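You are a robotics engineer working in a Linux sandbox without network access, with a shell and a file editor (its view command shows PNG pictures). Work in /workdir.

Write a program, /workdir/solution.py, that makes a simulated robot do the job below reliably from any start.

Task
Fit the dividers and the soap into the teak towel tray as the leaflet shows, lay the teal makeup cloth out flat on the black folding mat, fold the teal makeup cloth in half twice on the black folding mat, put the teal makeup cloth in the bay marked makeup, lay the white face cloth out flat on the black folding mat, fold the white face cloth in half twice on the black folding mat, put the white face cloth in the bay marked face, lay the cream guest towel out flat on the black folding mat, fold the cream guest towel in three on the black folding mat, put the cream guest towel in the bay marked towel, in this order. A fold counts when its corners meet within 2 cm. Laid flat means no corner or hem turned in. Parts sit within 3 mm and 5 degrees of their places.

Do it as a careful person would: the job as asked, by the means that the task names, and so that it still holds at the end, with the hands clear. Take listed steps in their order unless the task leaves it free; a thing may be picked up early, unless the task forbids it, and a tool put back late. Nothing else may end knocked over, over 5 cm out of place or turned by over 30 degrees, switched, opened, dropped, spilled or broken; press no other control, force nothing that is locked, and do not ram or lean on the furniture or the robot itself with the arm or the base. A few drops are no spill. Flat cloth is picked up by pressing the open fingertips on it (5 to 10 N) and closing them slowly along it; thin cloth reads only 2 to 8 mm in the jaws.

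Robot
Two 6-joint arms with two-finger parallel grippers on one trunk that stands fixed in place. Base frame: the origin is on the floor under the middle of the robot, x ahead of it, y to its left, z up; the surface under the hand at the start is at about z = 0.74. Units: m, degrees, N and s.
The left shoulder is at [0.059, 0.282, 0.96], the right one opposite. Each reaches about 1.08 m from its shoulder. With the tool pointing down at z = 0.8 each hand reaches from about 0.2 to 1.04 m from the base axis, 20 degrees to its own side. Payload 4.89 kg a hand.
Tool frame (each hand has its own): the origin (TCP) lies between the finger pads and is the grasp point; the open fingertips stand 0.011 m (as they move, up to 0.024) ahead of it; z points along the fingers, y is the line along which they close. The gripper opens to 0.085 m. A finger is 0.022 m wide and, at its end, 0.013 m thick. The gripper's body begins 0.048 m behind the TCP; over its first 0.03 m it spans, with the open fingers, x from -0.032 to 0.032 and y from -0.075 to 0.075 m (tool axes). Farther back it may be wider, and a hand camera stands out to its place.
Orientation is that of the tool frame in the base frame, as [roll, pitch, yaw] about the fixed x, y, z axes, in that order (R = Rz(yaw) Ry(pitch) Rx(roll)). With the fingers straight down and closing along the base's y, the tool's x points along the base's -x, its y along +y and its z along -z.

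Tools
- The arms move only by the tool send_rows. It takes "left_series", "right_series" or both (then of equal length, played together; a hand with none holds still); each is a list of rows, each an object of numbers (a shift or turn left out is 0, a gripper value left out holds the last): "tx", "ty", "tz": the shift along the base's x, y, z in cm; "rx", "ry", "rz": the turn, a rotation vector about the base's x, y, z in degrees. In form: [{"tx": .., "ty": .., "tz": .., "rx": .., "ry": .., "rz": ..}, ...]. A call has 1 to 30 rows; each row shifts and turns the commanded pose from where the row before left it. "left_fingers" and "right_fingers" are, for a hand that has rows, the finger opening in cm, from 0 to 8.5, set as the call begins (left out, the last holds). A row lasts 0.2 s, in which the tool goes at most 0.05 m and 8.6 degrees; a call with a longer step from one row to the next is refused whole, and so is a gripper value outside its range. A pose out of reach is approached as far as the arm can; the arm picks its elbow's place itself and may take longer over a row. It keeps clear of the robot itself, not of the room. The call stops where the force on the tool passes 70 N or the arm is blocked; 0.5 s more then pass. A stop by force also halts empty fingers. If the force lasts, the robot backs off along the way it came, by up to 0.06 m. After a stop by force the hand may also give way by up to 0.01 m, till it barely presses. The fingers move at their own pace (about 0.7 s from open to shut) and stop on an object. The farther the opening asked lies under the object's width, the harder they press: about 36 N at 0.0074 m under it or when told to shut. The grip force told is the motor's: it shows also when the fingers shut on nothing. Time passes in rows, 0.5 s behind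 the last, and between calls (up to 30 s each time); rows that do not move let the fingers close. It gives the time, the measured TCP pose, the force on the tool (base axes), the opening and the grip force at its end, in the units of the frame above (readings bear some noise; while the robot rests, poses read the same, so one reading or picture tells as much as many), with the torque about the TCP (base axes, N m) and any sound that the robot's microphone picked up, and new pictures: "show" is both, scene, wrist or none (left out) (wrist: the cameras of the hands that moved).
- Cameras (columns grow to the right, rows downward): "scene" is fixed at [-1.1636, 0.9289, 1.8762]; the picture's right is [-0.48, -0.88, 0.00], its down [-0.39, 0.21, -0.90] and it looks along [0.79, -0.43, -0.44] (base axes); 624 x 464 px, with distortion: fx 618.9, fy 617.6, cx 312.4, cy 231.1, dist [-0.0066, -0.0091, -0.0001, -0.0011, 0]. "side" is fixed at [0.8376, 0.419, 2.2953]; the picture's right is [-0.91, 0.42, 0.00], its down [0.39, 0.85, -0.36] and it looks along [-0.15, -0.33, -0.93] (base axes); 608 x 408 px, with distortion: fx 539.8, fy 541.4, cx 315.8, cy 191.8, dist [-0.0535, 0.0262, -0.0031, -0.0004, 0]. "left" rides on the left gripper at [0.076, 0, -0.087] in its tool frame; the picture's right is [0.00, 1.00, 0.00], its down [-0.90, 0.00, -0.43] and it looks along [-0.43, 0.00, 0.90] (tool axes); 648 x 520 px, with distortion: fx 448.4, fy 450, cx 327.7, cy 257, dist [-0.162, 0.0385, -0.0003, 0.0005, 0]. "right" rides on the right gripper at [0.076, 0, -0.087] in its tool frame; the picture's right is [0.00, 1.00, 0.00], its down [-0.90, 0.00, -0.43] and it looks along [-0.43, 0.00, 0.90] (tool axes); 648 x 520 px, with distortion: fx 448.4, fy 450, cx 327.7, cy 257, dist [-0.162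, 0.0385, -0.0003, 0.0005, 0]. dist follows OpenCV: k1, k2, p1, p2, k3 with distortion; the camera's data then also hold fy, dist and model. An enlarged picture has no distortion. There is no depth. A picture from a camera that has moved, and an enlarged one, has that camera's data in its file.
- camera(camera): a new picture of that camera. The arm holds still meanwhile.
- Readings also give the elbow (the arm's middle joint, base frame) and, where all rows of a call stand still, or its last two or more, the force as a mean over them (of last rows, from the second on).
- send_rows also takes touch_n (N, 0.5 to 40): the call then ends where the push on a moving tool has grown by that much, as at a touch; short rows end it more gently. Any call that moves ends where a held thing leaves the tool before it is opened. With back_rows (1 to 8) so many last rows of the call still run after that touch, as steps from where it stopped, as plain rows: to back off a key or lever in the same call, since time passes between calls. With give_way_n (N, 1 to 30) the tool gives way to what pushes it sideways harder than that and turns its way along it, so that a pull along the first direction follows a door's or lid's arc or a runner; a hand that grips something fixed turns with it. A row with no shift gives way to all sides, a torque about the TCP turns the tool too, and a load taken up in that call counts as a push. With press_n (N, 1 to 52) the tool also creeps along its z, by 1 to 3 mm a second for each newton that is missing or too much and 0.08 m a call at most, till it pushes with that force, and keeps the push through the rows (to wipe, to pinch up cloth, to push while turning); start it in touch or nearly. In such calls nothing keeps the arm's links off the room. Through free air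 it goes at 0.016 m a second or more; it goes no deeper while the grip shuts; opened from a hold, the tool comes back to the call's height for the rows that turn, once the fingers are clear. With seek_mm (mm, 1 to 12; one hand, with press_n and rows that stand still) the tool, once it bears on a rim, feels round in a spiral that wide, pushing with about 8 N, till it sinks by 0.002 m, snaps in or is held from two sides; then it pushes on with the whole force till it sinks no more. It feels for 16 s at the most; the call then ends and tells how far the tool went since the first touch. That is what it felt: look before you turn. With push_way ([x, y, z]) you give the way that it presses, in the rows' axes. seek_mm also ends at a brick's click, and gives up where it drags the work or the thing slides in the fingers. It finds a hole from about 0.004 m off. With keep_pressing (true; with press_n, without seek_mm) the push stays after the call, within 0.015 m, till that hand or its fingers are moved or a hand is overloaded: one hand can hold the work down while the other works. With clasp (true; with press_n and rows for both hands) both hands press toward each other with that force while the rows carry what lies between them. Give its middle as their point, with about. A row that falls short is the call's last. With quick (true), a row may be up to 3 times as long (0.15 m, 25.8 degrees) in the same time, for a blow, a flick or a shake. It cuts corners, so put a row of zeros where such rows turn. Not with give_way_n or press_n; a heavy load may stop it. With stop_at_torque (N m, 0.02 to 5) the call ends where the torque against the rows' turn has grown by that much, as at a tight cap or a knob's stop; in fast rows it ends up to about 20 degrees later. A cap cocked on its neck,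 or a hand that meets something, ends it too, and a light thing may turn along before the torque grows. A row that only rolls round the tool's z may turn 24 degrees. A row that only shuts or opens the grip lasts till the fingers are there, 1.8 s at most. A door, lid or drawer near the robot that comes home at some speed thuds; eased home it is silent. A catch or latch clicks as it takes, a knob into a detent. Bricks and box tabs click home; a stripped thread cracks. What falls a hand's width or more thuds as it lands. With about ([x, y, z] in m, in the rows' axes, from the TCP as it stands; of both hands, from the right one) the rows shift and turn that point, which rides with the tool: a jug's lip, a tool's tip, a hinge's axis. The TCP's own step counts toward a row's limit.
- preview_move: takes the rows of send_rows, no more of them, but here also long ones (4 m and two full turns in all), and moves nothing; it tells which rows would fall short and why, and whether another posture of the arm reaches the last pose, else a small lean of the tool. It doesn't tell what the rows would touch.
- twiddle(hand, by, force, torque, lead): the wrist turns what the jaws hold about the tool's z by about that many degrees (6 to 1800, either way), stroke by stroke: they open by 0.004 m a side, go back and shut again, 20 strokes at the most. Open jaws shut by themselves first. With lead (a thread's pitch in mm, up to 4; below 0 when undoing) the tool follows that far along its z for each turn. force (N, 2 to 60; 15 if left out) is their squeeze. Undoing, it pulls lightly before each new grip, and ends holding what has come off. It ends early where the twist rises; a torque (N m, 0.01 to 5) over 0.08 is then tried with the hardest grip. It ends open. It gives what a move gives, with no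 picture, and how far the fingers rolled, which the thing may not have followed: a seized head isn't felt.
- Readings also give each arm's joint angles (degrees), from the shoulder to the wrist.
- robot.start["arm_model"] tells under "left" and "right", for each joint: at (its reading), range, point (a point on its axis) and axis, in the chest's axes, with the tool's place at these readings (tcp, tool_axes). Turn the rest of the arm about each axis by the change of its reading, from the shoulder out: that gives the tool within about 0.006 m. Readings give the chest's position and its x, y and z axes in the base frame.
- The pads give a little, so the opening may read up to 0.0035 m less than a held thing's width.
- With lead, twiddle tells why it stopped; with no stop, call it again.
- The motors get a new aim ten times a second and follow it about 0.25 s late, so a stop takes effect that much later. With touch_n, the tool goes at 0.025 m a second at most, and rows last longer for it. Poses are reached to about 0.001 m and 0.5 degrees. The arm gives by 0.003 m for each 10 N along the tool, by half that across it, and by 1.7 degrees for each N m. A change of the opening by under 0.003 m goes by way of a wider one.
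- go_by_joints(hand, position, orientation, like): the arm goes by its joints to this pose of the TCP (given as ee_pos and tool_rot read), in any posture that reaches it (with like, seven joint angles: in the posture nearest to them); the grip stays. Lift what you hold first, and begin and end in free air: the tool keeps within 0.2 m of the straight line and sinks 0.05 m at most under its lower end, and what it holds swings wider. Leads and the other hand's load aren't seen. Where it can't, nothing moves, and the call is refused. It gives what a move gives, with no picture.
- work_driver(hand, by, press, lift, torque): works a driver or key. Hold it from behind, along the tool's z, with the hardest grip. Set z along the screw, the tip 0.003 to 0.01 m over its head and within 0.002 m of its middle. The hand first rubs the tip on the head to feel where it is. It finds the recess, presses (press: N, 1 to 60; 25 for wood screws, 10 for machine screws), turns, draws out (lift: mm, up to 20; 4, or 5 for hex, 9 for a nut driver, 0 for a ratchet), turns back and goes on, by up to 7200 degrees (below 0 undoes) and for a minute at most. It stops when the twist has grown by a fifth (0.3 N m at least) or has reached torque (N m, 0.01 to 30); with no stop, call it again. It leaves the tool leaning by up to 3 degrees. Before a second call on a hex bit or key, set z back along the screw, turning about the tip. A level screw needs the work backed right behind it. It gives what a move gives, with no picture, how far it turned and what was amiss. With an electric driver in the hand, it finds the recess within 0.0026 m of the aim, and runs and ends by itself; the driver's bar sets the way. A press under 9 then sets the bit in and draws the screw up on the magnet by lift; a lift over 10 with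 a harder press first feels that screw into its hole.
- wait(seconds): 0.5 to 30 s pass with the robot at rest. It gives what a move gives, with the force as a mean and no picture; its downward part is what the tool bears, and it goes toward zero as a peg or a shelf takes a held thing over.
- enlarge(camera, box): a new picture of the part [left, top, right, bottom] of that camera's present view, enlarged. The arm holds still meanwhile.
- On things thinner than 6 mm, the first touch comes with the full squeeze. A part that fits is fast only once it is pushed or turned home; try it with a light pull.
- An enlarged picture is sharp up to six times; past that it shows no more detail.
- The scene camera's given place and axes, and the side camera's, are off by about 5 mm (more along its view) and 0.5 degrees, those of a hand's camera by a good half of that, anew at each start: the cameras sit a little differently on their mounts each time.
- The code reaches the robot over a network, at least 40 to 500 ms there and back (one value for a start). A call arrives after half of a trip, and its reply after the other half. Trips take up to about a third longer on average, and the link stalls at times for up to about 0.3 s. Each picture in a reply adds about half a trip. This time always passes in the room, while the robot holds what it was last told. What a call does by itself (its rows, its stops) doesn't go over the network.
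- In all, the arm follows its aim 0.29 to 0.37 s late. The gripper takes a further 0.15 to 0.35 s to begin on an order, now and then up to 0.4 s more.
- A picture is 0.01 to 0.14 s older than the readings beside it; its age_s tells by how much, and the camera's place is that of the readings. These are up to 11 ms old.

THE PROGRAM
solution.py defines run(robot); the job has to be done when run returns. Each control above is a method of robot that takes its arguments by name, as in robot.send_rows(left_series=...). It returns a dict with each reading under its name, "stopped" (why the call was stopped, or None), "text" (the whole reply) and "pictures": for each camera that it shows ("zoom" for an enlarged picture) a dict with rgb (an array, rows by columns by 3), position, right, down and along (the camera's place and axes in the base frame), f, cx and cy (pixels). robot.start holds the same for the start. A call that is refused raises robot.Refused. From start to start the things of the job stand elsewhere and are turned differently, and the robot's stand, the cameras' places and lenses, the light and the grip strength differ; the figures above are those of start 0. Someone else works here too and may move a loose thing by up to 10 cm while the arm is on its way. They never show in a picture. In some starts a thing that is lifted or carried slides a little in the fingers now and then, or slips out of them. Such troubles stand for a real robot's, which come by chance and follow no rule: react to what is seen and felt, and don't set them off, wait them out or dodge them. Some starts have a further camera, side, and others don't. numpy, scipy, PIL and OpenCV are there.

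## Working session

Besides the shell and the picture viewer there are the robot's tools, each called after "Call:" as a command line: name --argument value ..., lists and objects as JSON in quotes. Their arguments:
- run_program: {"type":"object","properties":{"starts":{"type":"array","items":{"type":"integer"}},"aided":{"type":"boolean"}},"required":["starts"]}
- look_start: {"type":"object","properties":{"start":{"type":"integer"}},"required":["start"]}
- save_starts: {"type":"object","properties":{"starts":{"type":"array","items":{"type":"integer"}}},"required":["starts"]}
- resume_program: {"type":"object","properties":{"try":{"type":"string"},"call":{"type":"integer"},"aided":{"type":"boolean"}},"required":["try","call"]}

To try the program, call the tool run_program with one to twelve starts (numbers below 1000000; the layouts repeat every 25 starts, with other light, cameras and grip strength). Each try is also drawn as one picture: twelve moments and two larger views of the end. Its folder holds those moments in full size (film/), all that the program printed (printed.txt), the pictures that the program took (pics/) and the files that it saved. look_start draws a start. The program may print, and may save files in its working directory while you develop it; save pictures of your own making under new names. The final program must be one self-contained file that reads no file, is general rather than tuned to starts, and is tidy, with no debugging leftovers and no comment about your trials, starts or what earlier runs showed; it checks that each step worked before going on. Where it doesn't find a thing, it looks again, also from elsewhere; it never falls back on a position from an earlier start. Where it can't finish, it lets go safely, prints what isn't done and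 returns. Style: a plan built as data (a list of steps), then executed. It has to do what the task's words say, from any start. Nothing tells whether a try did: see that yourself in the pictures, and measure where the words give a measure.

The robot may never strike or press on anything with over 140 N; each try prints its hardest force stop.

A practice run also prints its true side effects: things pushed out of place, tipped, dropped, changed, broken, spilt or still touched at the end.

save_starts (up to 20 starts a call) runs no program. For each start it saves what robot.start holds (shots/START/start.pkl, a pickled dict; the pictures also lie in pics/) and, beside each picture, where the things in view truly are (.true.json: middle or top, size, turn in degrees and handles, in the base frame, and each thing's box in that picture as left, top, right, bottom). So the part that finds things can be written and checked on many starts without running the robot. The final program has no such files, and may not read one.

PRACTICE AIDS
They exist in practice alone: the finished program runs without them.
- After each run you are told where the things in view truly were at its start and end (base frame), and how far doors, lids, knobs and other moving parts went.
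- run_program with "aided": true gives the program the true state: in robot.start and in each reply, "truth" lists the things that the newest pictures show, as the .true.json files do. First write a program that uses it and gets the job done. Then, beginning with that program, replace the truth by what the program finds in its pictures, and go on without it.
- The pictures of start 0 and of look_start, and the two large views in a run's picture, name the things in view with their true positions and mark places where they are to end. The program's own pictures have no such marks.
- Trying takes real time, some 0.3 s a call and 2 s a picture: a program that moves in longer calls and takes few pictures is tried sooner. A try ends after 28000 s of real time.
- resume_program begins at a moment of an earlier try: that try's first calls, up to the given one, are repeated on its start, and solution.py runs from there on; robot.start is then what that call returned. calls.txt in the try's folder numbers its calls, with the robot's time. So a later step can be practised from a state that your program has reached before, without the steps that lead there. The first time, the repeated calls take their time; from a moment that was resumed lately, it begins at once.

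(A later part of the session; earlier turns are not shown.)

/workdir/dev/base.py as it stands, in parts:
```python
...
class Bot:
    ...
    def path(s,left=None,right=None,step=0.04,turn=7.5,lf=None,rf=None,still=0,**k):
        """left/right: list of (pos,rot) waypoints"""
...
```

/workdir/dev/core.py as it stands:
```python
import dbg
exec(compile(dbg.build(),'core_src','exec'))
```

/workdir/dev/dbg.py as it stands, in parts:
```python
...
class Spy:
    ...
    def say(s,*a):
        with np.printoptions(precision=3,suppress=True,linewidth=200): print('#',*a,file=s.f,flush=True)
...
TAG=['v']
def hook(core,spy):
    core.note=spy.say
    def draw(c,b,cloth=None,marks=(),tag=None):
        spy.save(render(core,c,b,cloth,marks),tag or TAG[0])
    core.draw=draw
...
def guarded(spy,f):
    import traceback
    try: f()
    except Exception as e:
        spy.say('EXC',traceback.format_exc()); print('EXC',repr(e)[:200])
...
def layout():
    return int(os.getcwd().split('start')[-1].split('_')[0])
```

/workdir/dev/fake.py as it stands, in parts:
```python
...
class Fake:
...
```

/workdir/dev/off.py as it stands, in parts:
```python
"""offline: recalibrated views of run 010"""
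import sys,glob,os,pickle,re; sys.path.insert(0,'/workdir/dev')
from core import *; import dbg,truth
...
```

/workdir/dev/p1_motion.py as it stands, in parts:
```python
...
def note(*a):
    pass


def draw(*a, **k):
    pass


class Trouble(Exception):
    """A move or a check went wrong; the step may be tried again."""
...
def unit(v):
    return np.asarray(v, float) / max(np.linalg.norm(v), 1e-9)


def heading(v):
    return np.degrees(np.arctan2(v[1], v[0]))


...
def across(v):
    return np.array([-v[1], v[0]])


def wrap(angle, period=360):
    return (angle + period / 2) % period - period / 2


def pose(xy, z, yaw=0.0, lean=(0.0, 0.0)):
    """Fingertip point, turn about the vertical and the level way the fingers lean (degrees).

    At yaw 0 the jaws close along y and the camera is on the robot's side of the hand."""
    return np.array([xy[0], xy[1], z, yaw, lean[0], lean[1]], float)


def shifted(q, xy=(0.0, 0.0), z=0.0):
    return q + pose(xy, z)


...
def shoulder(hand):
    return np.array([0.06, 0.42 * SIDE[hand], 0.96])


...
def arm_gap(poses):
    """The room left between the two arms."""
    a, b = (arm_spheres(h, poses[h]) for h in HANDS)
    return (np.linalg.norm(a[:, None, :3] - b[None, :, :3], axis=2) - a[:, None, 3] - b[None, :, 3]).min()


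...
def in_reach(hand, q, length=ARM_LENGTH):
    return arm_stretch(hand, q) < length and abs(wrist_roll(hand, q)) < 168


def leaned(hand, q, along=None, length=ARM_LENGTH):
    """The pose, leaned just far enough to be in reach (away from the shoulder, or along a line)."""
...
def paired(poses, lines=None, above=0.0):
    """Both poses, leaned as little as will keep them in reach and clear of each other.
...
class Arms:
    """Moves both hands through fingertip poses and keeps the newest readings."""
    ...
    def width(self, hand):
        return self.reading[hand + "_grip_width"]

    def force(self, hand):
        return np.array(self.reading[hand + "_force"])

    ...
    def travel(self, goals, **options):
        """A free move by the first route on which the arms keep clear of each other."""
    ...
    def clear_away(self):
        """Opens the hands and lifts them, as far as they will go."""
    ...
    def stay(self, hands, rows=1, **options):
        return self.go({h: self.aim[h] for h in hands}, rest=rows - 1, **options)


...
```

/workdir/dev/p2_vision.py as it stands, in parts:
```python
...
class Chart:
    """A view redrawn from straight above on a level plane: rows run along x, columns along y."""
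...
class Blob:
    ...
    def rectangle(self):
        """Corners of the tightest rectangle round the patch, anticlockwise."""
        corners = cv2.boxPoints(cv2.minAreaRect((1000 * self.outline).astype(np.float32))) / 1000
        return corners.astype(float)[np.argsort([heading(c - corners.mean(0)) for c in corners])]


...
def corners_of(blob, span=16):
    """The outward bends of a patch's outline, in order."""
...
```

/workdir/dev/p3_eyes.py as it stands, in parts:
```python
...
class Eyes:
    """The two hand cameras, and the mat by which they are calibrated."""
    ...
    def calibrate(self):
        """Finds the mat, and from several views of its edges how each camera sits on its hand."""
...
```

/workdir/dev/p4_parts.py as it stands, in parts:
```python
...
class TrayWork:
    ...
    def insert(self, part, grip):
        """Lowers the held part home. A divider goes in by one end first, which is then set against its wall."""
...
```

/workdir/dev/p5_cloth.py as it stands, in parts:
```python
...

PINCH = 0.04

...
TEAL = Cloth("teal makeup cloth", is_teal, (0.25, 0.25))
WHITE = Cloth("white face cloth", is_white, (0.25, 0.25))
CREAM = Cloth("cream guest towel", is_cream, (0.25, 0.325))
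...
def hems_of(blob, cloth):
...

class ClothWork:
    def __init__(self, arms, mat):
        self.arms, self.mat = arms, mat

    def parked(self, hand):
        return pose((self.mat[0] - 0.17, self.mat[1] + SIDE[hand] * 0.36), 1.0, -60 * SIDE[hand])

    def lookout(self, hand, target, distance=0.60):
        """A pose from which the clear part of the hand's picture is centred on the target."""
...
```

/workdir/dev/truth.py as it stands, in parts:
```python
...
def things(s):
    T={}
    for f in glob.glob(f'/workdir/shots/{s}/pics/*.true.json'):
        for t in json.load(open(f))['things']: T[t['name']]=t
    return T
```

```bash
cd /workdir; cp dev/p5_cloth.py dev/old_p5.txt; python - <<'E'
s=open('dev/p5_cloth.py').read()
s=s[:s.index('class ClothWork:')]
s+='''def edge_drop(q):
    """How much lower than the fingertips' middle their edge stands when the hand leans."""
    return 0.011 * np.sin(np.radians(np.linalg.norm(q[4:])))


class Hold:
    """Two hands on one line of cloth; angle is the way from the right hand to the left."""

    def __init__(self, middle, span, angle, twists):
        self.middle, self.span, self.angle, self.twists = middle, span, angle, twists

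    def upright(self, middle, z, angle, slack=0.0, lean=(0, 0)):
        return {h: pose(middle + SIDE[h] * way(angle) * (self.span - slack) / 2, z, angle + self.twists[h], lean)
                for h in HANDS}

    def grips(self):
        both = self.upright(self.middle, MAT, self.angle)
        return paired(both, {h: way(q[3]) for h, q in both.items()}, 0.06)

    def route(self, stations):
        """Both hands' poses at the grip and at each station, or None if the arms can't pass through them."""
        route = [self.grips()]
        for station in stations:
            if route[-1] is None:
                return None
            route.append(paired(self.upright(*station)))
        if route[-1] is None:
            return None
        halfway = [{h: (a[h] + b[h]) / 2 for h in HANDS} for a, b in zip(route, route[1:])]
        if all(arm_gap(both) > 0.008 and all(in_reach(h, both[h], 0.813) for h in HANDS) for both in halfway):
            return route


def best_route(a, b, stations_for, turn=0):
    """The least strained way for two hands to take the points a and b and pass through the hold's stations."""
    found = []
    for right, left in ((a, b), (b, a)):
        angle = wrap(heading(left - right) - 90) + 90
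        for inward in ((0, 0), (180, 0), (0, 180)) if -20 < angle < 200 else ():
            hold = Hold((a + b) / 2, np.linalg.norm(b - a), angle, {"right": turn - inward[0], "left": inward[1] - 180 - turn})
            route = hold.route(stations_for(hold))
            if route:
                strain = sum(np.linalg.norm(q[4:]) for q in route[0].values()) + abs(angle - 90) / 2 + 0.05 * sum(inward)
                found.append((strain, hold, route))
                break
    if not found:
        raise Trouble("the two hands can't take the cloth there")
    return min(found, key=lambda option: option[0])[1:]


def tracks(route):
    return {h: [both[h] for both in route] for h in HANDS}


class ClothWork:
    def __init__(self, arms, eyes):
        self.arms, self.eyes = arms, eyes

    @property
    def mat(self):
        return self.eyes.mat

    def look(self, cloth, target=None, distance=0.5):
        target = self.mat if target is None else target
        others = [self.mat + offset for offset in ((0, 0.33), (0.2, 0.3), (0.22, 0.05), (0, 0))]
        for _ in range(7):
            view = self.eyes.view("left" if target[1] > -0.02 else "right", target, distance)
            chart = Chart(view, target, (0.24, 0.36), MAT + 0.002)
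            room = (chart.xy[..., 1] > self.mat[1] - 0.21) & (chart.xy[..., 0] > self.mat[0] - 0.19)
            blobs = chart.blobs(cloth.colour(chart) & room, 0.005)
            blob = min(blobs, key=lambda b: np.linalg.norm(b.middle - target), default=None)
            draw(chart, blob, cloth)
            if blob and blob.whole:
                return blob
            target, distance = blob.middle if blob else others.pop(0), 0.6
        raise Trouble(f"the {cloth.name} is not in sight")

    def pinch(self, grips, opening=PINCH, press=7, above=0.0):
        arms = self.arms
        grips = {h: shifted(q, z=edge_drop(q) + above) for h, q in grips.items()}
        goals = {h: self.eyes.parked(h, *grips.values()) for h in HANDS}
        goals.update({h: shifted(q, z=0.06) for h, q in grips.items()})
        arms.travel(goals, fingers={h: opening for h in grips})
        arms.go({h: shifted(q, z=0.005) for h, q in grips.items()}, speed=0.1)
        arms.stay(grips, 4, press_n=press)
        arms.stay(grips, 4, press_n=press, fingers={h: 0 for h in grips})
        first = [(arms.width(h), arms.reading[h + "_grasp_force"]) for h in grips]
        arms.stay(grips, fingers={h: 0 for h in grips})
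        note("pinched", first, [(arms.width(h), arms.reading[h + "_grasp_force"]) for h in grips])
        if min(arms.width(h) for h in grips) < 0.0008:
            raise Trouble("the pinch is empty")

    def rise(self, hands, by=0.07):
        self.arms.go({h: leaned(h, shifted(self.arms.aim[h], z=by)) for h in hands})

    def let_go(self, hands, opening=0.035):
        self.arms.stay(hands, fingers={h: opening for h in hands})
        self.rise(hands)

    def drag_out(self, cloth, blob):
        """Hangs the cloth from one outlying point and trails it onto the mat."""
        arms = self.arms
        corners = corners_of(blob)
        corner = max(corners, key=lambda c: np.linalg.norm(c.point - blob.middle) - 0.001 * abs(c.angle - 85)
                     + 0.0005 * min(min(c.reach), 60) - 3 * max(0, np.linalg.norm(c.point - shoulder("left")[:2]) - 0.92)
                     + 0.01 * self.dice.random())
        note("drag_out", corner.point, corner.angle)
        hand = "left"
        q = pose(corner.point + 0.028 * corner.inward, MAT + 0.07, wrap(heading(corner.inward) + 30, 180) - 30)
        self.pinch({hand: shifted(leaned(hand, q, way(q[3])), z=-0.07)}, 0.04)
        length = np.linalg.norm(cloth.size)
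        q = arms.aim[hand]
        along = way(65)
        end = self.mat + (-0.07, -0.09) + along * (length - 0.03)
        yaw = wrap(heading(-along) + q[3] - heading(corner.inward) + 30) - 30
        yaw = np.clip(yaw, -150, 120)
        start = end - along * (length + 0.02)
        arms.go({hand: [leaned(hand, pose(q[:2] - (0.04, 0), TABLE + length * 0.8, q[3])),
                        leaned(hand, pose(start, MAT + length, yaw)),
                        leaned(hand, pose(end - 0.06 * along, MAT + 0.04, yaw)),
                        leaned(hand, pose(end, MAT + 0.012, yaw))]})
        self.let_go([hand])

    dice = np.random.default_rng(0)

    def spread(self, cloth, hem, V):
        """Hangs the cloth from two points of one hem and trails it onto the mat."""
        arms = self.arms
        drop = cloth.size[np.argmax(np.abs(cloth.size - hem.length))] if hem.whole else 0.9 * np.linalg.norm(cloth.size)
        rel = V["rel"]
        slack = 0.003 + V["w"] * (V["turn"] == 90) * 0.8

        def stations(hold):
            hold.forward = np.array([np.sign(across(way(hold.angle)) @ hem.inward) * (-1 if V["flip"] else 1), 0])
            if not hem.whole:
                hold.forward = np.array([1.0, 0])
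            f = hold.forward
            end = self.mat + f * (min(drop / 2, 0.135) - 0.02)
            start = np.clip(end - f * (drop + 0.02), (0.33, -1), (self.mat[0] + 0.16, 1))
            lean = -f * (50 if f[0] < 0 else 15) * (rel == "lean")
            z = {"drop": 0.03, "lean": 0.018}.get(rel, 0.008)
            return [(hold.middle + 0.3 * drop * hem.inward, MAT + 0.7 * drop, hold.angle, slack + 0.005),
                    ((hold.middle + start) / 2, MAT + drop + 0.03, (hold.angle + 90) / 2, slack + 0.005),
                    (start, MAT + drop + 0.01, 90, slack),
                    (end - 0.06 * f, MAT + 0.045, 90, slack, lean), (end, MAT + z, 90, slack, lean)]

        ends = [p + V["inset"] * s * hem.along + V["depth"] * hem.inward for p, s in ((hem.start, 1), (hem.end, -1))]
        hold, route = best_route(*ends, stations, V["turn"])
        note("spread", hem.start, hem.end, round(hem.length, 3), hem.whole, round(hold.angle), hold.twists, hold.forward, V)
        self.pinch(route[0], V["w"])
        arms.go(tracks(route[1:4]), rest=3)
        arms.go(tracks(route[4:]), speed=0.16)
        note("laid", [arms.width(h) for h in HANDS], [arms.force(h) for h in HANDS])
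        f = hold.forward
        away = {h: (f if V["turn"] == 0 else np.array([0, SIDE[h]])) for h in HANDS}
        low = {h: np.r_[q[:2], MAT + 0.005 + edge_drop(q), q[3:]] for h, q in arms.aim.items()}
        if rel == "press":
            arms.stay(HANDS, 3, press_n=4)
            arms.go({h: shifted(arms.aim[h], away[h] * V["w"] / 2) for h in HANDS}, speed=0.03, press_n=3,
                    fingers={h: V["w"] + 0.004 for h in HANDS})
            self.rise(HANDS)
        elif rel == "sweep":
            arms.go(low, fingers={h: 0.05 for h in HANDS}, rest=4)
            arms.go({h: leaned(h, shifted(low[h], 0.06 * f)) for h in HANDS}, speed=0.06)
            self.rise(HANDS)
        elif rel == "lean":
            arms.stay(HANDS, fingers={h: 0.014 for h in HANDS})
            arms.go({h: leaned(h, shifted(arms.aim[h], 0.04 * f, 0.015)) for h in HANDS}, speed=0.08)
            self.rise(HANDS)
        else:
            self.let_go(HANDS, 0.05)
        return hold

    def fold_across(self, cloth, blob):
        """Pinches the middle line, lets both halves hang and lays them down together."""
        arms = self.arms
        corners = blob.rectangle()
        sides = [corners[1] - corners[0], corners[2] - corners[1]]
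        line = max(sides, key=lambda side: abs(unit(side)[1]))
        half = cloth.size.min() / 2
        end = self.mat - (half / 2 - 0.015, 0)
        start = end + (half + 0.01, 0)

        def stations(hold):
            return [(hold.middle, MAT + half + 0.02, hold.angle, 0.003), (start, MAT + half + 0.015, 90, 0.003),
                    (end + (0.04, 0), MAT + 0.035, 90, 0.003, (25, 0)), (end, MAT + 0.014, 90, 0.003, (35, 0))]

        ends = [corners.mean(0) + s * (line / 2 - 0.022 * unit(line)) for s in (1, -1)]
        hold, route = best_route(*ends, stations)
        self.pinch(route[0])
        arms.go(tracks(route[1:3]), speed=0.12, rest=2, show="wrist")
        arms.go(tracks(route[3:]), speed=0.1)
        arms.stay(HANDS, fingers={h: 0.02 for h in HANDS})
        arms.go({h: [shifted(arms.aim[h], (-0.03, 0), 0.012), shifted(arms.aim[h], (-0.04, 0), 0.07)] for h in HANDS}, speed=0.1)

    def fold_along(self, cloth, blob, opening=0.045, press=7):
        arms = self.arms
        corners = blob.rectangle()
        long = max([corners[1] - corners[0], corners[2] - corners[1]], key=np.linalg.norm)
        hand = "left" if self.mat[1] > 0 else "right"
        q = pose(corners.mean(0), MAT, wrap(heading(long) - 90, 180))
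        self.pinch({hand: leaned(hand, q, way(q[3]))}, opening, press)
        half = cloth.size.min() / 2
        f = np.array([0, SIDE[hand]])
        end = self.mat + f * (half / 2 - 0.015)
        arms.go({hand: [pose(q[:2], MAT + half + 0.02, q[3]), pose(end - f * (half + 0.01), MAT + half + 0.015, 0)]}, speed=0.12, rest=2, show="wrist")
        arms.go({hand: [pose(end - 0.04 * f, MAT + 0.035, 0, -25 * f), pose(end, MAT + 0.016, 0, -35 * f)]}, speed=0.1)
        arms.stay([hand], fingers={hand: 0.025})
        arms.go({hand: [shifted(arms.aim[hand], 0.03 * f, 0.012), shifted(arms.aim[hand], 0.04 * f, 0.07)]}, speed=0.1)

    def fold_in_three(self, cloth, blob):
        arms = self.arms
        corners = blob.rectangle()
        short, long = sorted([corners[1] - corners[0], corners[2] - corners[1]], key=np.linalg.norm)
        third = np.linalg.norm(long) / 3
        f = unit(long) * np.sign(long[1]) * (1 if self.mat[1] < 0.03 else -1)
        line = corners.mean(0) - f * third / 2
        crease = line + f * third

        def stations(hold):
            return [(line + f * third * 0.3, MAT + third * 0.7, hold.angle, 0.003),
                    (crease - f * 0.005, MAT + third - 0.008, hold.angle, 0.003),
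                    (crease + f * (third - 0.015) * 0.7, MAT + third * 0.6, hold.angle, 0.003),
                    (crease + f * (third - 0.02), MAT + 0.018, hold.angle, 0.003, -25 * f)]

        hold, route = best_route(*[line + s * (short / 2 - 0.022 * unit(short)) for s in (1, -1)], stations)
        note("three", hold.angle, hold.twists, [q[4:] for q in route[0].values()])
        self.pinch(route[0])
        arms.go(tracks(route[1:3]), speed=0.1, rest=2, show="wrist")
        arms.go(tracks(route[3:]), speed=0.1)
        arms.stay(HANDS, fingers={h: 0.02 for h in HANDS})
        arms.go({h: [leaned(h, shifted(arms.aim[h], 0.03 * f, 0.012)), leaned(h, shifted(arms.aim[h], 0.04 * f, 0.07))] for h in HANDS}, speed=0.1)
'''
s=s.replace("PINCH = 0.04","PINCH = 0.032")
open('dev/p5_cloth.py','w').write(s)
E
cat > solution.py <<'E'
import sys,os; sys.path.insert(0,'/workdir/dev')
import core,dbg,truth,numpy as np,itertools
from core import *
STARTS=[0,1,2,3,4,6,7,9,14,17,18,19]
G=[dict(turn=0,w=0.032,depth=0.014,inset=0.014),dict(turn=0,w=0.032,depth=0.008,inset=0.014),dict(turn=90,w=0.032,depth=0.013,inset=0.016)]
VS=[dict(G[g],g=g,rel=r,flip=f) for g,r,f in [(0,'plain',0),(0,'drop',0),(0,'press',0),(0,'lean',0),(0,'drop',1),(0,'sweep',1),(0,'lean',1),(1,'plain',0),(1,'drop',0),(1,'sweep',1),(1,'drop',1),(2,'press',0),(2,'drop',0),(2,'drop',1),(1,'lean',0),(1,'lean',1)]]
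def run(robot):
    spy=dbg.Spy(robot); dbg.hook(core,spy); n=STARTS.index(dbg.layout())
    def main():
        a=Arms(spy); e=Eyes(a); e.calibrate(); w=ClothWork(a,e)
        cloth,at=[(TEAL,(-0.04,0.33)),(WHITE,(0.17,0.39)),(CREAM,(0.27,0.13))][n%3]
        target=e.mat+at; k=0; tail=None
        for step in range(10):
            try:
                blob=w.look(cloth,target); target=None; dbg.TAG[0]='v'
                if k==4 or spy.t>290: break
                hems=hems_of(blob,cloth)
                if tail is not None: hems=sorted([h for h in hems if h.inward@tail>-0.7],key=lambda h:-h.worth-0.1*h.inward@tail-0.2*(cloth is CREAM and h.length>0.29))
                tail=None
                if step==0 or not hems: w.drag_out(cloth,blob); tail=way(65); continue
                if hems[0].whole:
                    V=VS[(4*n+k+n//4)%len(VS)]; k+=1; dbg.TAG[0]=f"g{V['g']}{V['rel']}{V['flip']}"
                else: V=VS[0]
                tail=w.spread(cloth,hems[0],V).forward
            except Trouble as t: spy.say('TROUBLE',t); dbg.TAG[0]='fail'; a.clear_away()
        else: blob=w.look(cloth)
        dbg.TAG[0]='fold'
        if cloth is CREAM: w.fold_in_three(cloth,blob); w.look(cloth,None,0.4)
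        else:
            w.fold_across(cloth,blob); blob=w.look(cloth,None,0.42); w.fold_along(cloth,blob); w.look(cloth,None,0.35)
    dbg.guarded(spy,main)
E
cat > /tmp/fk2.py <<'E'
import sys,os; sys.path[:0]=['/workdir/dev','/workdir']
import fake,solution,core,dbg,glob,numpy as np,truth
s=dbg.layout(); m=np.array(truth.things(s).get('black folding mat',{'top':[.545,.03]})['top'][:2])
def cal(e): e.mat=m
core.Eyes.calibrate=cal
import cv2
rng=np.random.default_rng(s)
def look(w,cloth,target=None,distance=0.5):
    t=w.mat if target is None else target
    w.arms.travel({'left':core.lookout('left',t,distance),'right':w.eyes.parked('right')})
    c=core.Chart.__new__(core.Chart); c.cell=0.001; c.origin=t-(0.24,0.36); c.xy=c.origin+0.001*np.moveaxis(np.mgrid[:480,:720],0,-1); c.seen=np.ones((480,720),bool)
    return c.blobs(c.box(t+rng.normal(0,0.01,2),cloth.size/2,rng.choice([0,0,2,-3,20,45])),0.004)[0]
core.ClothWork.look=look
r=fake.Fake(s); o=r.send_rows; r.send_rows=lambda **k: dict(o(**k),stopped=None)
solution.run(r)
E
for s in 0 1 2 14 17; do mkdir -p /tmp/x_start$s; cd /tmp/x_start$s; ( time python /tmp/fk2.py ) 2>&1 | grep -v "^$\|user\|sys"; grep "TROUB\|three" log.txt | cut -c1-200; tail -1 log.txt | cut -c1-30; done
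```

```text
real	0m6.746s
73 t=163.2 (0) 11  L [0.6469,-
real	0m4.932s
73 t=155.6 (0) 5  L [0.6969,0.
real	0m5.733s
# three 181.99679225992463 {'right': -180, 'left': -180} [array([3.998, 0.139]), array([-3.998, -0.139])]
62 t=137.0 (0) 21  L [0.6545,-
real	0m5.984s
# three 176.99926117794035 {'right': -180, 'left': -180} [array([ 3.995, -0.209]), array([-3.995,  0.209])]
63 t=134.0 (0) 15  L [0.6932,-
real	0m4.108s
73 t=155.2 (0) 5  L [0.5969,0.
```

```bash
cd /workdir; ls; ls dev runs tools; cat solution.py; cat dev/p5_cloth.py
```

```text
dev
pics
runs
shots
solution.py
start0
tools
v
dev:
__pycache__
base.py
core.py
dbg.py
fake.py
off.py
old_p5.txt
p1_motion.py
p2_vision.py
p3_eyes.py
p4_parts.py
p5_cloth.py
replay.py
truth.py
vis.py

runs:
003_start0
004_start0
005_start0
006_start3
006_start4
006_start5
006_start6
006_start7
006_start8
007_start3
007_start4
007_start5
007_start6
007_start7
007_start8
008_start0
008_start1
008_start10
008_start11
008_start12
008_start13
008_start14
008_start15
008_start16
008_start18
008_start2
008_start9
009_start4
010_start0
010_start1
010_start11
010_start12
010_start14
010_start15
010_start16
010_start19
010_start2
010_start20
010_start5
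010_start9
011_start0
011_start1
011_start11
011_start12
011_start14
011_start15
011_start2
011_start9

tools:
grid.py
last.sh
mont.py
summ.py
import sys,os; sys.path.insert(0,'/workdir/dev')
import core,dbg,truth,numpy as np,itertools
from core import *
STARTS=[0,1,2,3,4,6,7,9,14,17,18,19]
G=[dict(turn=0,w=0.032,depth=0.014,inset=0.014),dict(turn=0,w=0.032,depth=0.008,inset=0.014),dict(turn=90,w=0.032,depth=0.013,inset=0.016)]
VS=[dict(G[g],g=g,rel=r,flip=f) for g,r,f in [(0,'plain',0),(0,'drop',0),(0,'press',0),(0,'lean',0),(0,'drop',1),(0,'sweep',1),(0,'lean',1),(1,'plain',0),(1,'drop',0),(1,'sweep',1),(1,'drop',1),(2,'press',0),(2,'drop',0),(2,'drop',1),(1,'lean',0),(1,'lean',1)]]
def run(robot):
    spy=dbg.Spy(robot); dbg.hook(core,spy); n=STARTS.index(dbg.layout())
    def main():
        a=Arms(spy); e=Eyes(a); e.calibrate(); w=ClothWork(a,e)
        cloth,at=[(TEAL,(-0.04,0.33)),(WHITE,(0.17,0.39)),(CREAM,(0.27,0.13))][n%3]
        target=e.mat+at; k=0; tail=None
        for step in range(10):
            try:
                blob=w.look(cloth,target); target=None; dbg.TAG[0]='v'
                if k==4 or spy.t>290: break
                hems=hems_of(blob,cloth)
                if tail is not None: hems=sorted([h for h in hems if h.inward@tail>-0.7],key=lambda h:-h.worth-0.1*h.inward@tail-0.2*(cloth is CREAM and h.length>0.29))
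                tail=None
                if step==0 or not hems: w.drag_out(cloth,blob); tail=way(65); continue
                if hems[0].whole:
                    V=VS[(4*n+k+n//4)%len(VS)]; k+=1; dbg.TAG[0]=f"g{V['g']}{V['rel']}{V['flip']}"
                else: V=VS[0]
                tail=w.spread(cloth,hems[0],V).forward
            except Trouble as t: spy.say('TROUBLE',t); dbg.TAG[0]='fail'; a.clear_away()
        else: blob=w.look(cloth)
        dbg.TAG[0]='fold'
        if cloth is CREAM: w.fold_in_three(cloth,blob); w.look(cloth,None,0.4)
        else:
            w.fold_across(cloth,blob); blob=w.look(cloth,None,0.42); w.fold_along(cloth,blob); w.look(cloth,None,0.35)
    dbg.guarded(spy,main)

# ---------------------------------------------------------------- cloths

PINCH = 0.032


class Cloth:
    def __init__(self, name, colour, size):
        self.name, self.colour, self.size = name, colour, np.array(size)


TEAL = Cloth("teal makeup cloth", is_teal, (0.25, 0.25))
WHITE = Cloth("white face cloth", is_white, (0.25, 0.25))
CREAM = Cloth("cream guest towel", is_cream, (0.25, 0.325))


class Hem:
    """A straight stretch of outline that begins at a square corner; the cloth lies to its left."""

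    def __init__(self, start, end, whole, worth):
        self.start, self.end, self.whole, self.worth = start, end, whole, worth
        self.length = np.linalg.norm(end - start)
        self.along = unit(end - start)
        self.inward = across(self.along)


def hems_of(blob, cloth):
    corners = corners_of(blob)
    count = len(blob.outline)
    hems = []
    for corner in corners:
        if abs(corner.angle - 90) > 15 or corner.blunt > 0.007 or min(corner.reach) < 25:
            continue
        for step, run in zip((1, -1), corner.reach):
            ends = [c for c in corners if c is not corner and 0 <= run + 6 - (step * (c.index - corner.index)) % count < 45]
            far = max(ends, key=lambda c: (step * (c.index - corner.index)) % count, default=None)
            end = far.point if far else blob.outline[(corner.index + step * (run - 10)) % count]
            length = np.linalg.norm(end - corner.point)
            if not 0.085 < length < cloth.size.max() + 0.02:
                continue
            fits = np.abs(length - cloth.size + 0.008).min() < 0.025
            whole = bool(far) and fits and abs(far.angle - 90) < 25
            worth = length + 0.2 * whole - 0.003 * abs(corner.angle - 90) + 0.0003 * min(min(corner.reach), 100)
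            hems.append(Hem(*(corner.point, end)[::step], whole, worth))
    return sorted(hems, key=lambda hem: -hem.worth)


def edge_drop(q):
    """How much lower than the fingertips' middle their edge stands when the hand leans."""
    return 0.011 * np.sin(np.radians(np.linalg.norm(q[4:])))


class Hold:
    """Two hands on one line of cloth; angle is the way from the right hand to the left."""

    def __init__(self, middle, span, angle, twists):
        self.middle, self.span, self.angle, self.twists = middle, span, angle, twists

    def upright(self, middle, z, angle, slack=0.0, lean=(0, 0)):
        return {h: pose(middle + SIDE[h] * way(angle) * (self.span - slack) / 2, z, angle + self.twists[h], lean)
                for h in HANDS}

    def grips(self):
        both = self.upright(self.middle, MAT, self.angle)
        return paired(both, {h: way(q[3]) for h, q in both.items()}, 0.06)

    def route(self, stations):
        """Both hands' poses at the grip and at each station, or None if the arms can't pass through them."""
        route = [self.grips()]
        for station in stations:
            if route[-1] is None:
                return None
            route.append(paired(self.upright(*station)))
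        if route[-1] is None:
            return None
        halfway = [{h: (a[h] + b[h]) / 2 for h in HANDS} for a, b in zip(route, route[1:])]
        if all(arm_gap(both) > 0.008 and all(in_reach(h, both[h], 0.813) for h in HANDS) for both in halfway):
            return route


def best_route(a, b, stations_for, turn=0):
    """The least strained way for two hands to take the points a and b and pass through the hold's stations."""
    found = []
    for right, left in ((a, b), (b, a)):
        angle = wrap(heading(left - right) - 90) + 90
        for inward in ((0, 0), (180, 0), (0, 180)) if -20 < angle < 200 else ():
            hold = Hold((a + b) / 2, np.linalg.norm(b - a), angle, {"right": turn - inward[0], "left": inward[1] - 180 - turn})
            route = hold.route(stations_for(hold))
            if route:
                strain = sum(np.linalg.norm(q[4:]) for q in route[0].values()) + abs(angle - 90) / 2 + 0.05 * sum(inward)
                found.append((strain, hold, route))
                break
    if not found:
        raise Trouble("the two hands can't take the cloth there")
    return min(found, key=lambda option: option[0])[1:]


def tracks(route):
    return {h: [both[h] for both in route] for h in HANDS}


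class ClothWork:
    def __init__(self, arms, eyes):
        self.arms, self.eyes = arms, eyes

    @property
    def mat(self):
        return self.eyes.mat

    def look(self, cloth, target=None, distance=0.5):
        target = self.mat if target is None else target
        others = [self.mat + offset for offset in ((0, 0.33), (0.2, 0.3), (0.22, 0.05), (0, 0))]
        for _ in range(7):
            view = self.eyes.view("left" if target[1] > -0.02 else "right", target, distance)
            chart = Chart(view, target, (0.24, 0.36), MAT + 0.002)
            room = (chart.xy[..., 1] > self.mat[1] - 0.21) & (chart.xy[..., 0] > self.mat[0] - 0.19)
            blobs = chart.blobs(cloth.colour(chart) & room, 0.005)
            blob = min(blobs, key=lambda b: np.linalg.norm(b.middle - target), default=None)
            draw(chart, blob, cloth)
            if blob and blob.whole:
                return blob
            target, distance = blob.middle if blob else others.pop(0), 0.6
        raise Trouble(f"the {cloth.name} is not in sight")

    def pinch(self, grips, opening=PINCH, press=7, above=0.0):
        arms = self.arms
        grips = {h: shifted(q, z=edge_drop(q) + above) for h, q in grips.items()}
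        goals = {h: self.eyes.parked(h, *grips.values()) for h in HANDS}
        goals.update({h: shifted(q, z=0.06) for h, q in grips.items()})
        arms.travel(goals, fingers={h: opening for h in grips})
        arms.go({h: shifted(q, z=0.005) for h, q in grips.items()}, speed=0.1)
        arms.stay(grips, 4, press_n=press)
        arms.stay(grips, 4, press_n=press, fingers={h: 0 for h in grips})
        first = [(arms.width(h), arms.reading[h + "_grasp_force"]) for h in grips]
        arms.stay(grips, fingers={h: 0 for h in grips})
        note("pinched", first, [(arms.width(h), arms.reading[h + "_grasp_force"]) for h in grips])
        if min(arms.width(h) for h in grips) < 0.0008:
            raise Trouble("the pinch is empty")

    def rise(self, hands, by=0.07):
        self.arms.go({h: leaned(h, shifted(self.arms.aim[h], z=by)) for h in hands})

    def let_go(self, hands, opening=0.035):
        self.arms.stay(hands, fingers={h: opening for h in hands})
        self.rise(hands)

    def drag_out(self, cloth, blob):
        """Hangs the cloth from one outlying point and trails it onto the mat."""
        arms = self.arms
        corners = corners_of(blob)
        corner = max(corners, key=lambda c: np.linalg.norm(c.point - blob.middle) - 0.001 * abs(c.angle - 85)
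                     + 0.0005 * min(min(c.reach), 60) - 3 * max(0, np.linalg.norm(c.point - shoulder("left")[:2]) - 0.92)
                     + 0.01 * self.dice.random())
        note("drag_out", corner.point, corner.angle)
        hand = "left"
        q = pose(corner.point + 0.028 * corner.inward, MAT + 0.07, wrap(heading(corner.inward) + 30, 180) - 30)
        self.pinch({hand: shifted(leaned(hand, q, way(q[3])), z=-0.07)}, 0.04)
        length = np.linalg.norm(cloth.size)
        q = arms.aim[hand]
        along = way(65)
        end = self.mat + (-0.07, -0.09) + along * (length - 0.03)
        yaw = wrap(heading(-along) + q[3] - heading(corner.inward) + 30) - 30
        yaw = np.clip(yaw, -150, 120)
        start = end - along * (length + 0.02)
        arms.go({hand: [leaned(hand, pose(q[:2] - (0.04, 0), TABLE + length * 0.8, q[3])),
                        leaned(hand, pose(start, MAT + length, yaw)),
                        leaned(hand, pose(end - 0.06 * along, MAT + 0.04, yaw)),
                        leaned(hand, pose(end, MAT + 0.012, yaw))]})
        self.let_go([hand])

    dice = np.random.default_rng(0)

    def spread(self, cloth, hem, V):
        """Hangs the cloth from two points of one hem and trails it onto the mat."""
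        arms = self.arms
        drop = cloth.size[np.argmax(np.abs(cloth.size - hem.length))] if hem.whole else 0.9 * np.linalg.norm(cloth.size)
        rel = V["rel"]
        slack = 0.003 + V["w"] * (V["turn"] == 90) * 0.8

        def stations(hold):
            hold.forward = np.array([np.sign(across(way(hold.angle)) @ hem.inward) * (-1 if V["flip"] else 1), 0])
            if not hem.whole:
                hold.forward = np.array([1.0, 0])
            f = hold.forward
            end = self.mat + f * (min(drop / 2, 0.135) - 0.02)
            start = np.clip(end - f * (drop + 0.02), (0.33, -1), (self.mat[0] + 0.16, 1))
            lean = -f * (50 if f[0] < 0 else 15) * (rel == "lean")
            z = {"drop": 0.03, "lean": 0.018}.get(rel, 0.008)
            return [(hold.middle + 0.3 * drop * hem.inward, MAT + 0.7 * drop, hold.angle, slack + 0.005),
                    ((hold.middle + start) / 2, MAT + drop + 0.03, (hold.angle + 90) / 2, slack + 0.005),
                    (start, MAT + drop + 0.01, 90, slack),
                    (end - 0.06 * f, MAT + 0.045, 90, slack, lean), (end, MAT + z, 90, slack, lean)]

        ends = [p + V["inset"] * s * hem.along + V["depth"] * hem.inward for p, s in ((hem.start, 1), (hem.end, -1))]
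        hold, route = best_route(*ends, stations, V["turn"])
        note("spread", hem.start, hem.end, round(hem.length, 3), hem.whole, round(hold.angle), hold.twists, hold.forward, V)
        self.pinch(route[0], V["w"])
        arms.go(tracks(route[1:4]), rest=3)
        arms.go(tracks(route[4:]), speed=0.16)
        note("laid", [arms.width(h) for h in HANDS], [arms.force(h) for h in HANDS])
        f = hold.forward
        away = {h: (f if V["turn"] == 0 else np.array([0, SIDE[h]])) for h in HANDS}
        low = {h: np.r_[q[:2], MAT + 0.005 + edge_drop(q), q[3:]] for h, q in arms.aim.items()}
        if rel == "press":
            arms.stay(HANDS, 3, press_n=4)
            arms.go({h: shifted(arms.aim[h], away[h] * V["w"] / 2) for h in HANDS}, speed=0.03, press_n=3,
                    fingers={h: V["w"] + 0.004 for h in HANDS})
            self.rise(HANDS)
        elif rel == "sweep":
            arms.go(low, fingers={h: 0.05 for h in HANDS}, rest=4)
            arms.go({h: leaned(h, shifted(low[h], 0.06 * f)) for h in HANDS}, speed=0.06)
            self.rise(HANDS)
        elif rel == "lean":
            arms.stay(HANDS, fingers={h: 0.014 for h in HANDS})
            arms.go({h: leaned(h, shifted(arms.aim[h], 0.04 * f, 0.015)) for h in HANDS}, speed=0.08)
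            self.rise(HANDS)
        else:
            self.let_go(HANDS, 0.05)
        return hold

    def fold_across(self, cloth, blob):
        """Pinches the middle line, lets both halves hang and lays them down together."""
        arms = self.arms
        corners = blob.rectangle()
        sides = [corners[1] - corners[0], corners[2] - corners[1]]
        line = max(sides, key=lambda side: abs(unit(side)[1]))
        half = cloth.size.min() / 2
        end = self.mat - (half / 2 - 0.015, 0)
        start = end + (half + 0.01, 0)

        def stations(hold):
            return [(hold.middle, MAT + half + 0.02, hold.angle, 0.003), (start, MAT + half + 0.015, 90, 0.003),
                    (end + (0.04, 0), MAT + 0.035, 90, 0.003, (25, 0)), (end, MAT + 0.014, 90, 0.003, (35, 0))]

        ends = [corners.mean(0) + s * (line / 2 - 0.022 * unit(line)) for s in (1, -1)]
        hold, route = best_route(*ends, stations)
        self.pinch(route[0])
        arms.go(tracks(route[1:3]), speed=0.12, rest=2, show="wrist")
        arms.go(tracks(route[3:]), speed=0.1)
        arms.stay(HANDS, fingers={h: 0.02 for h in HANDS})
        arms.go({h: [shifted(arms.aim[h], (-0.03, 0), 0.012), shifted(arms.aim[h], (-0.04, 0), 0.07)] for h in HANDS}, speed=0.1)

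    def fold_along(self, cloth, blob, opening=0.045, press=7):
        arms = self.arms
        corners = blob.rectangle()
        long = max([corners[1] - corners[0], corners[2] - corners[1]], key=np.linalg.norm)
        hand = "left" if self.mat[1] > 0 else "right"
        q = pose(corners.mean(0), MAT, wrap(heading(long) - 90, 180))
        self.pinch({hand: leaned(hand, q, way(q[3]))}, opening, press)
        half = cloth.size.min() / 2
        f = np.array([0, SIDE[hand]])
        end = self.mat + f * (half / 2 - 0.015)
        arms.go({hand: [pose(q[:2], MAT + half + 0.02, q[3]), pose(end - f * (half + 0.01), MAT + half + 0.015, 0)]}, speed=0.12, rest=2, show="wrist")
        arms.go({hand: [pose(end - 0.04 * f, MAT + 0.035, 0, -25 * f), pose(end, MAT + 0.016, 0, -35 * f)]}, speed=0.1)
        arms.stay([hand], fingers={hand: 0.025})
        arms.go({hand: [shifted(arms.aim[hand], 0.03 * f, 0.012), shifted(arms.aim[hand], 0.04 * f, 0.07)]}, speed=0.1)

    def fold_in_three(self, cloth, blob):
        arms = self.arms
        corners = blob.rectangle()
        short, long = sorted([corners[1] - corners[0], corners[2] - corners[1]], key=np.linalg.norm)
        third = np.linalg.norm(long) / 3
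        f = unit(long) * np.sign(long[1]) * (1 if self.mat[1] < 0.03 else -1)
        line = corners.mean(0) - f * third / 2
        crease = line + f * third

        def stations(hold):
            return [(line + f * third * 0.3, MAT + third * 0.7, hold.angle, 0.003),
                    (crease - f * 0.005, MAT + third - 0.008, hold.angle, 0.003),
                    (crease + f * (third - 0.015) * 0.7, MAT + third * 0.6, hold.angle, 0.003),
                    (crease + f * (third - 0.02), MAT + 0.018, hold.angle, 0.003, -25 * f)]

        hold, route = best_route(*[line + s * (short / 2 - 0.022 * unit(short)) for s in (1, -1)], stations)
        note("three", hold.angle, hold.twists, [q[4:] for q in route[0].values()])
        self.pinch(route[0])
        arms.go(tracks(route[1:3]), speed=0.1, rest=2, show="wrist")
        arms.go(tracks(route[3:]), speed=0.1)
        arms.stay(HANDS, fingers={h: 0.02 for h in HANDS})
        arms.go({h: [leaned(h, shifted(arms.aim[h], 0.03 * f, 0.012)), leaned(h, shifted(arms.aim[h], 0.04 * f, 0.07))] for h in HANDS}, speed=0.1)
```

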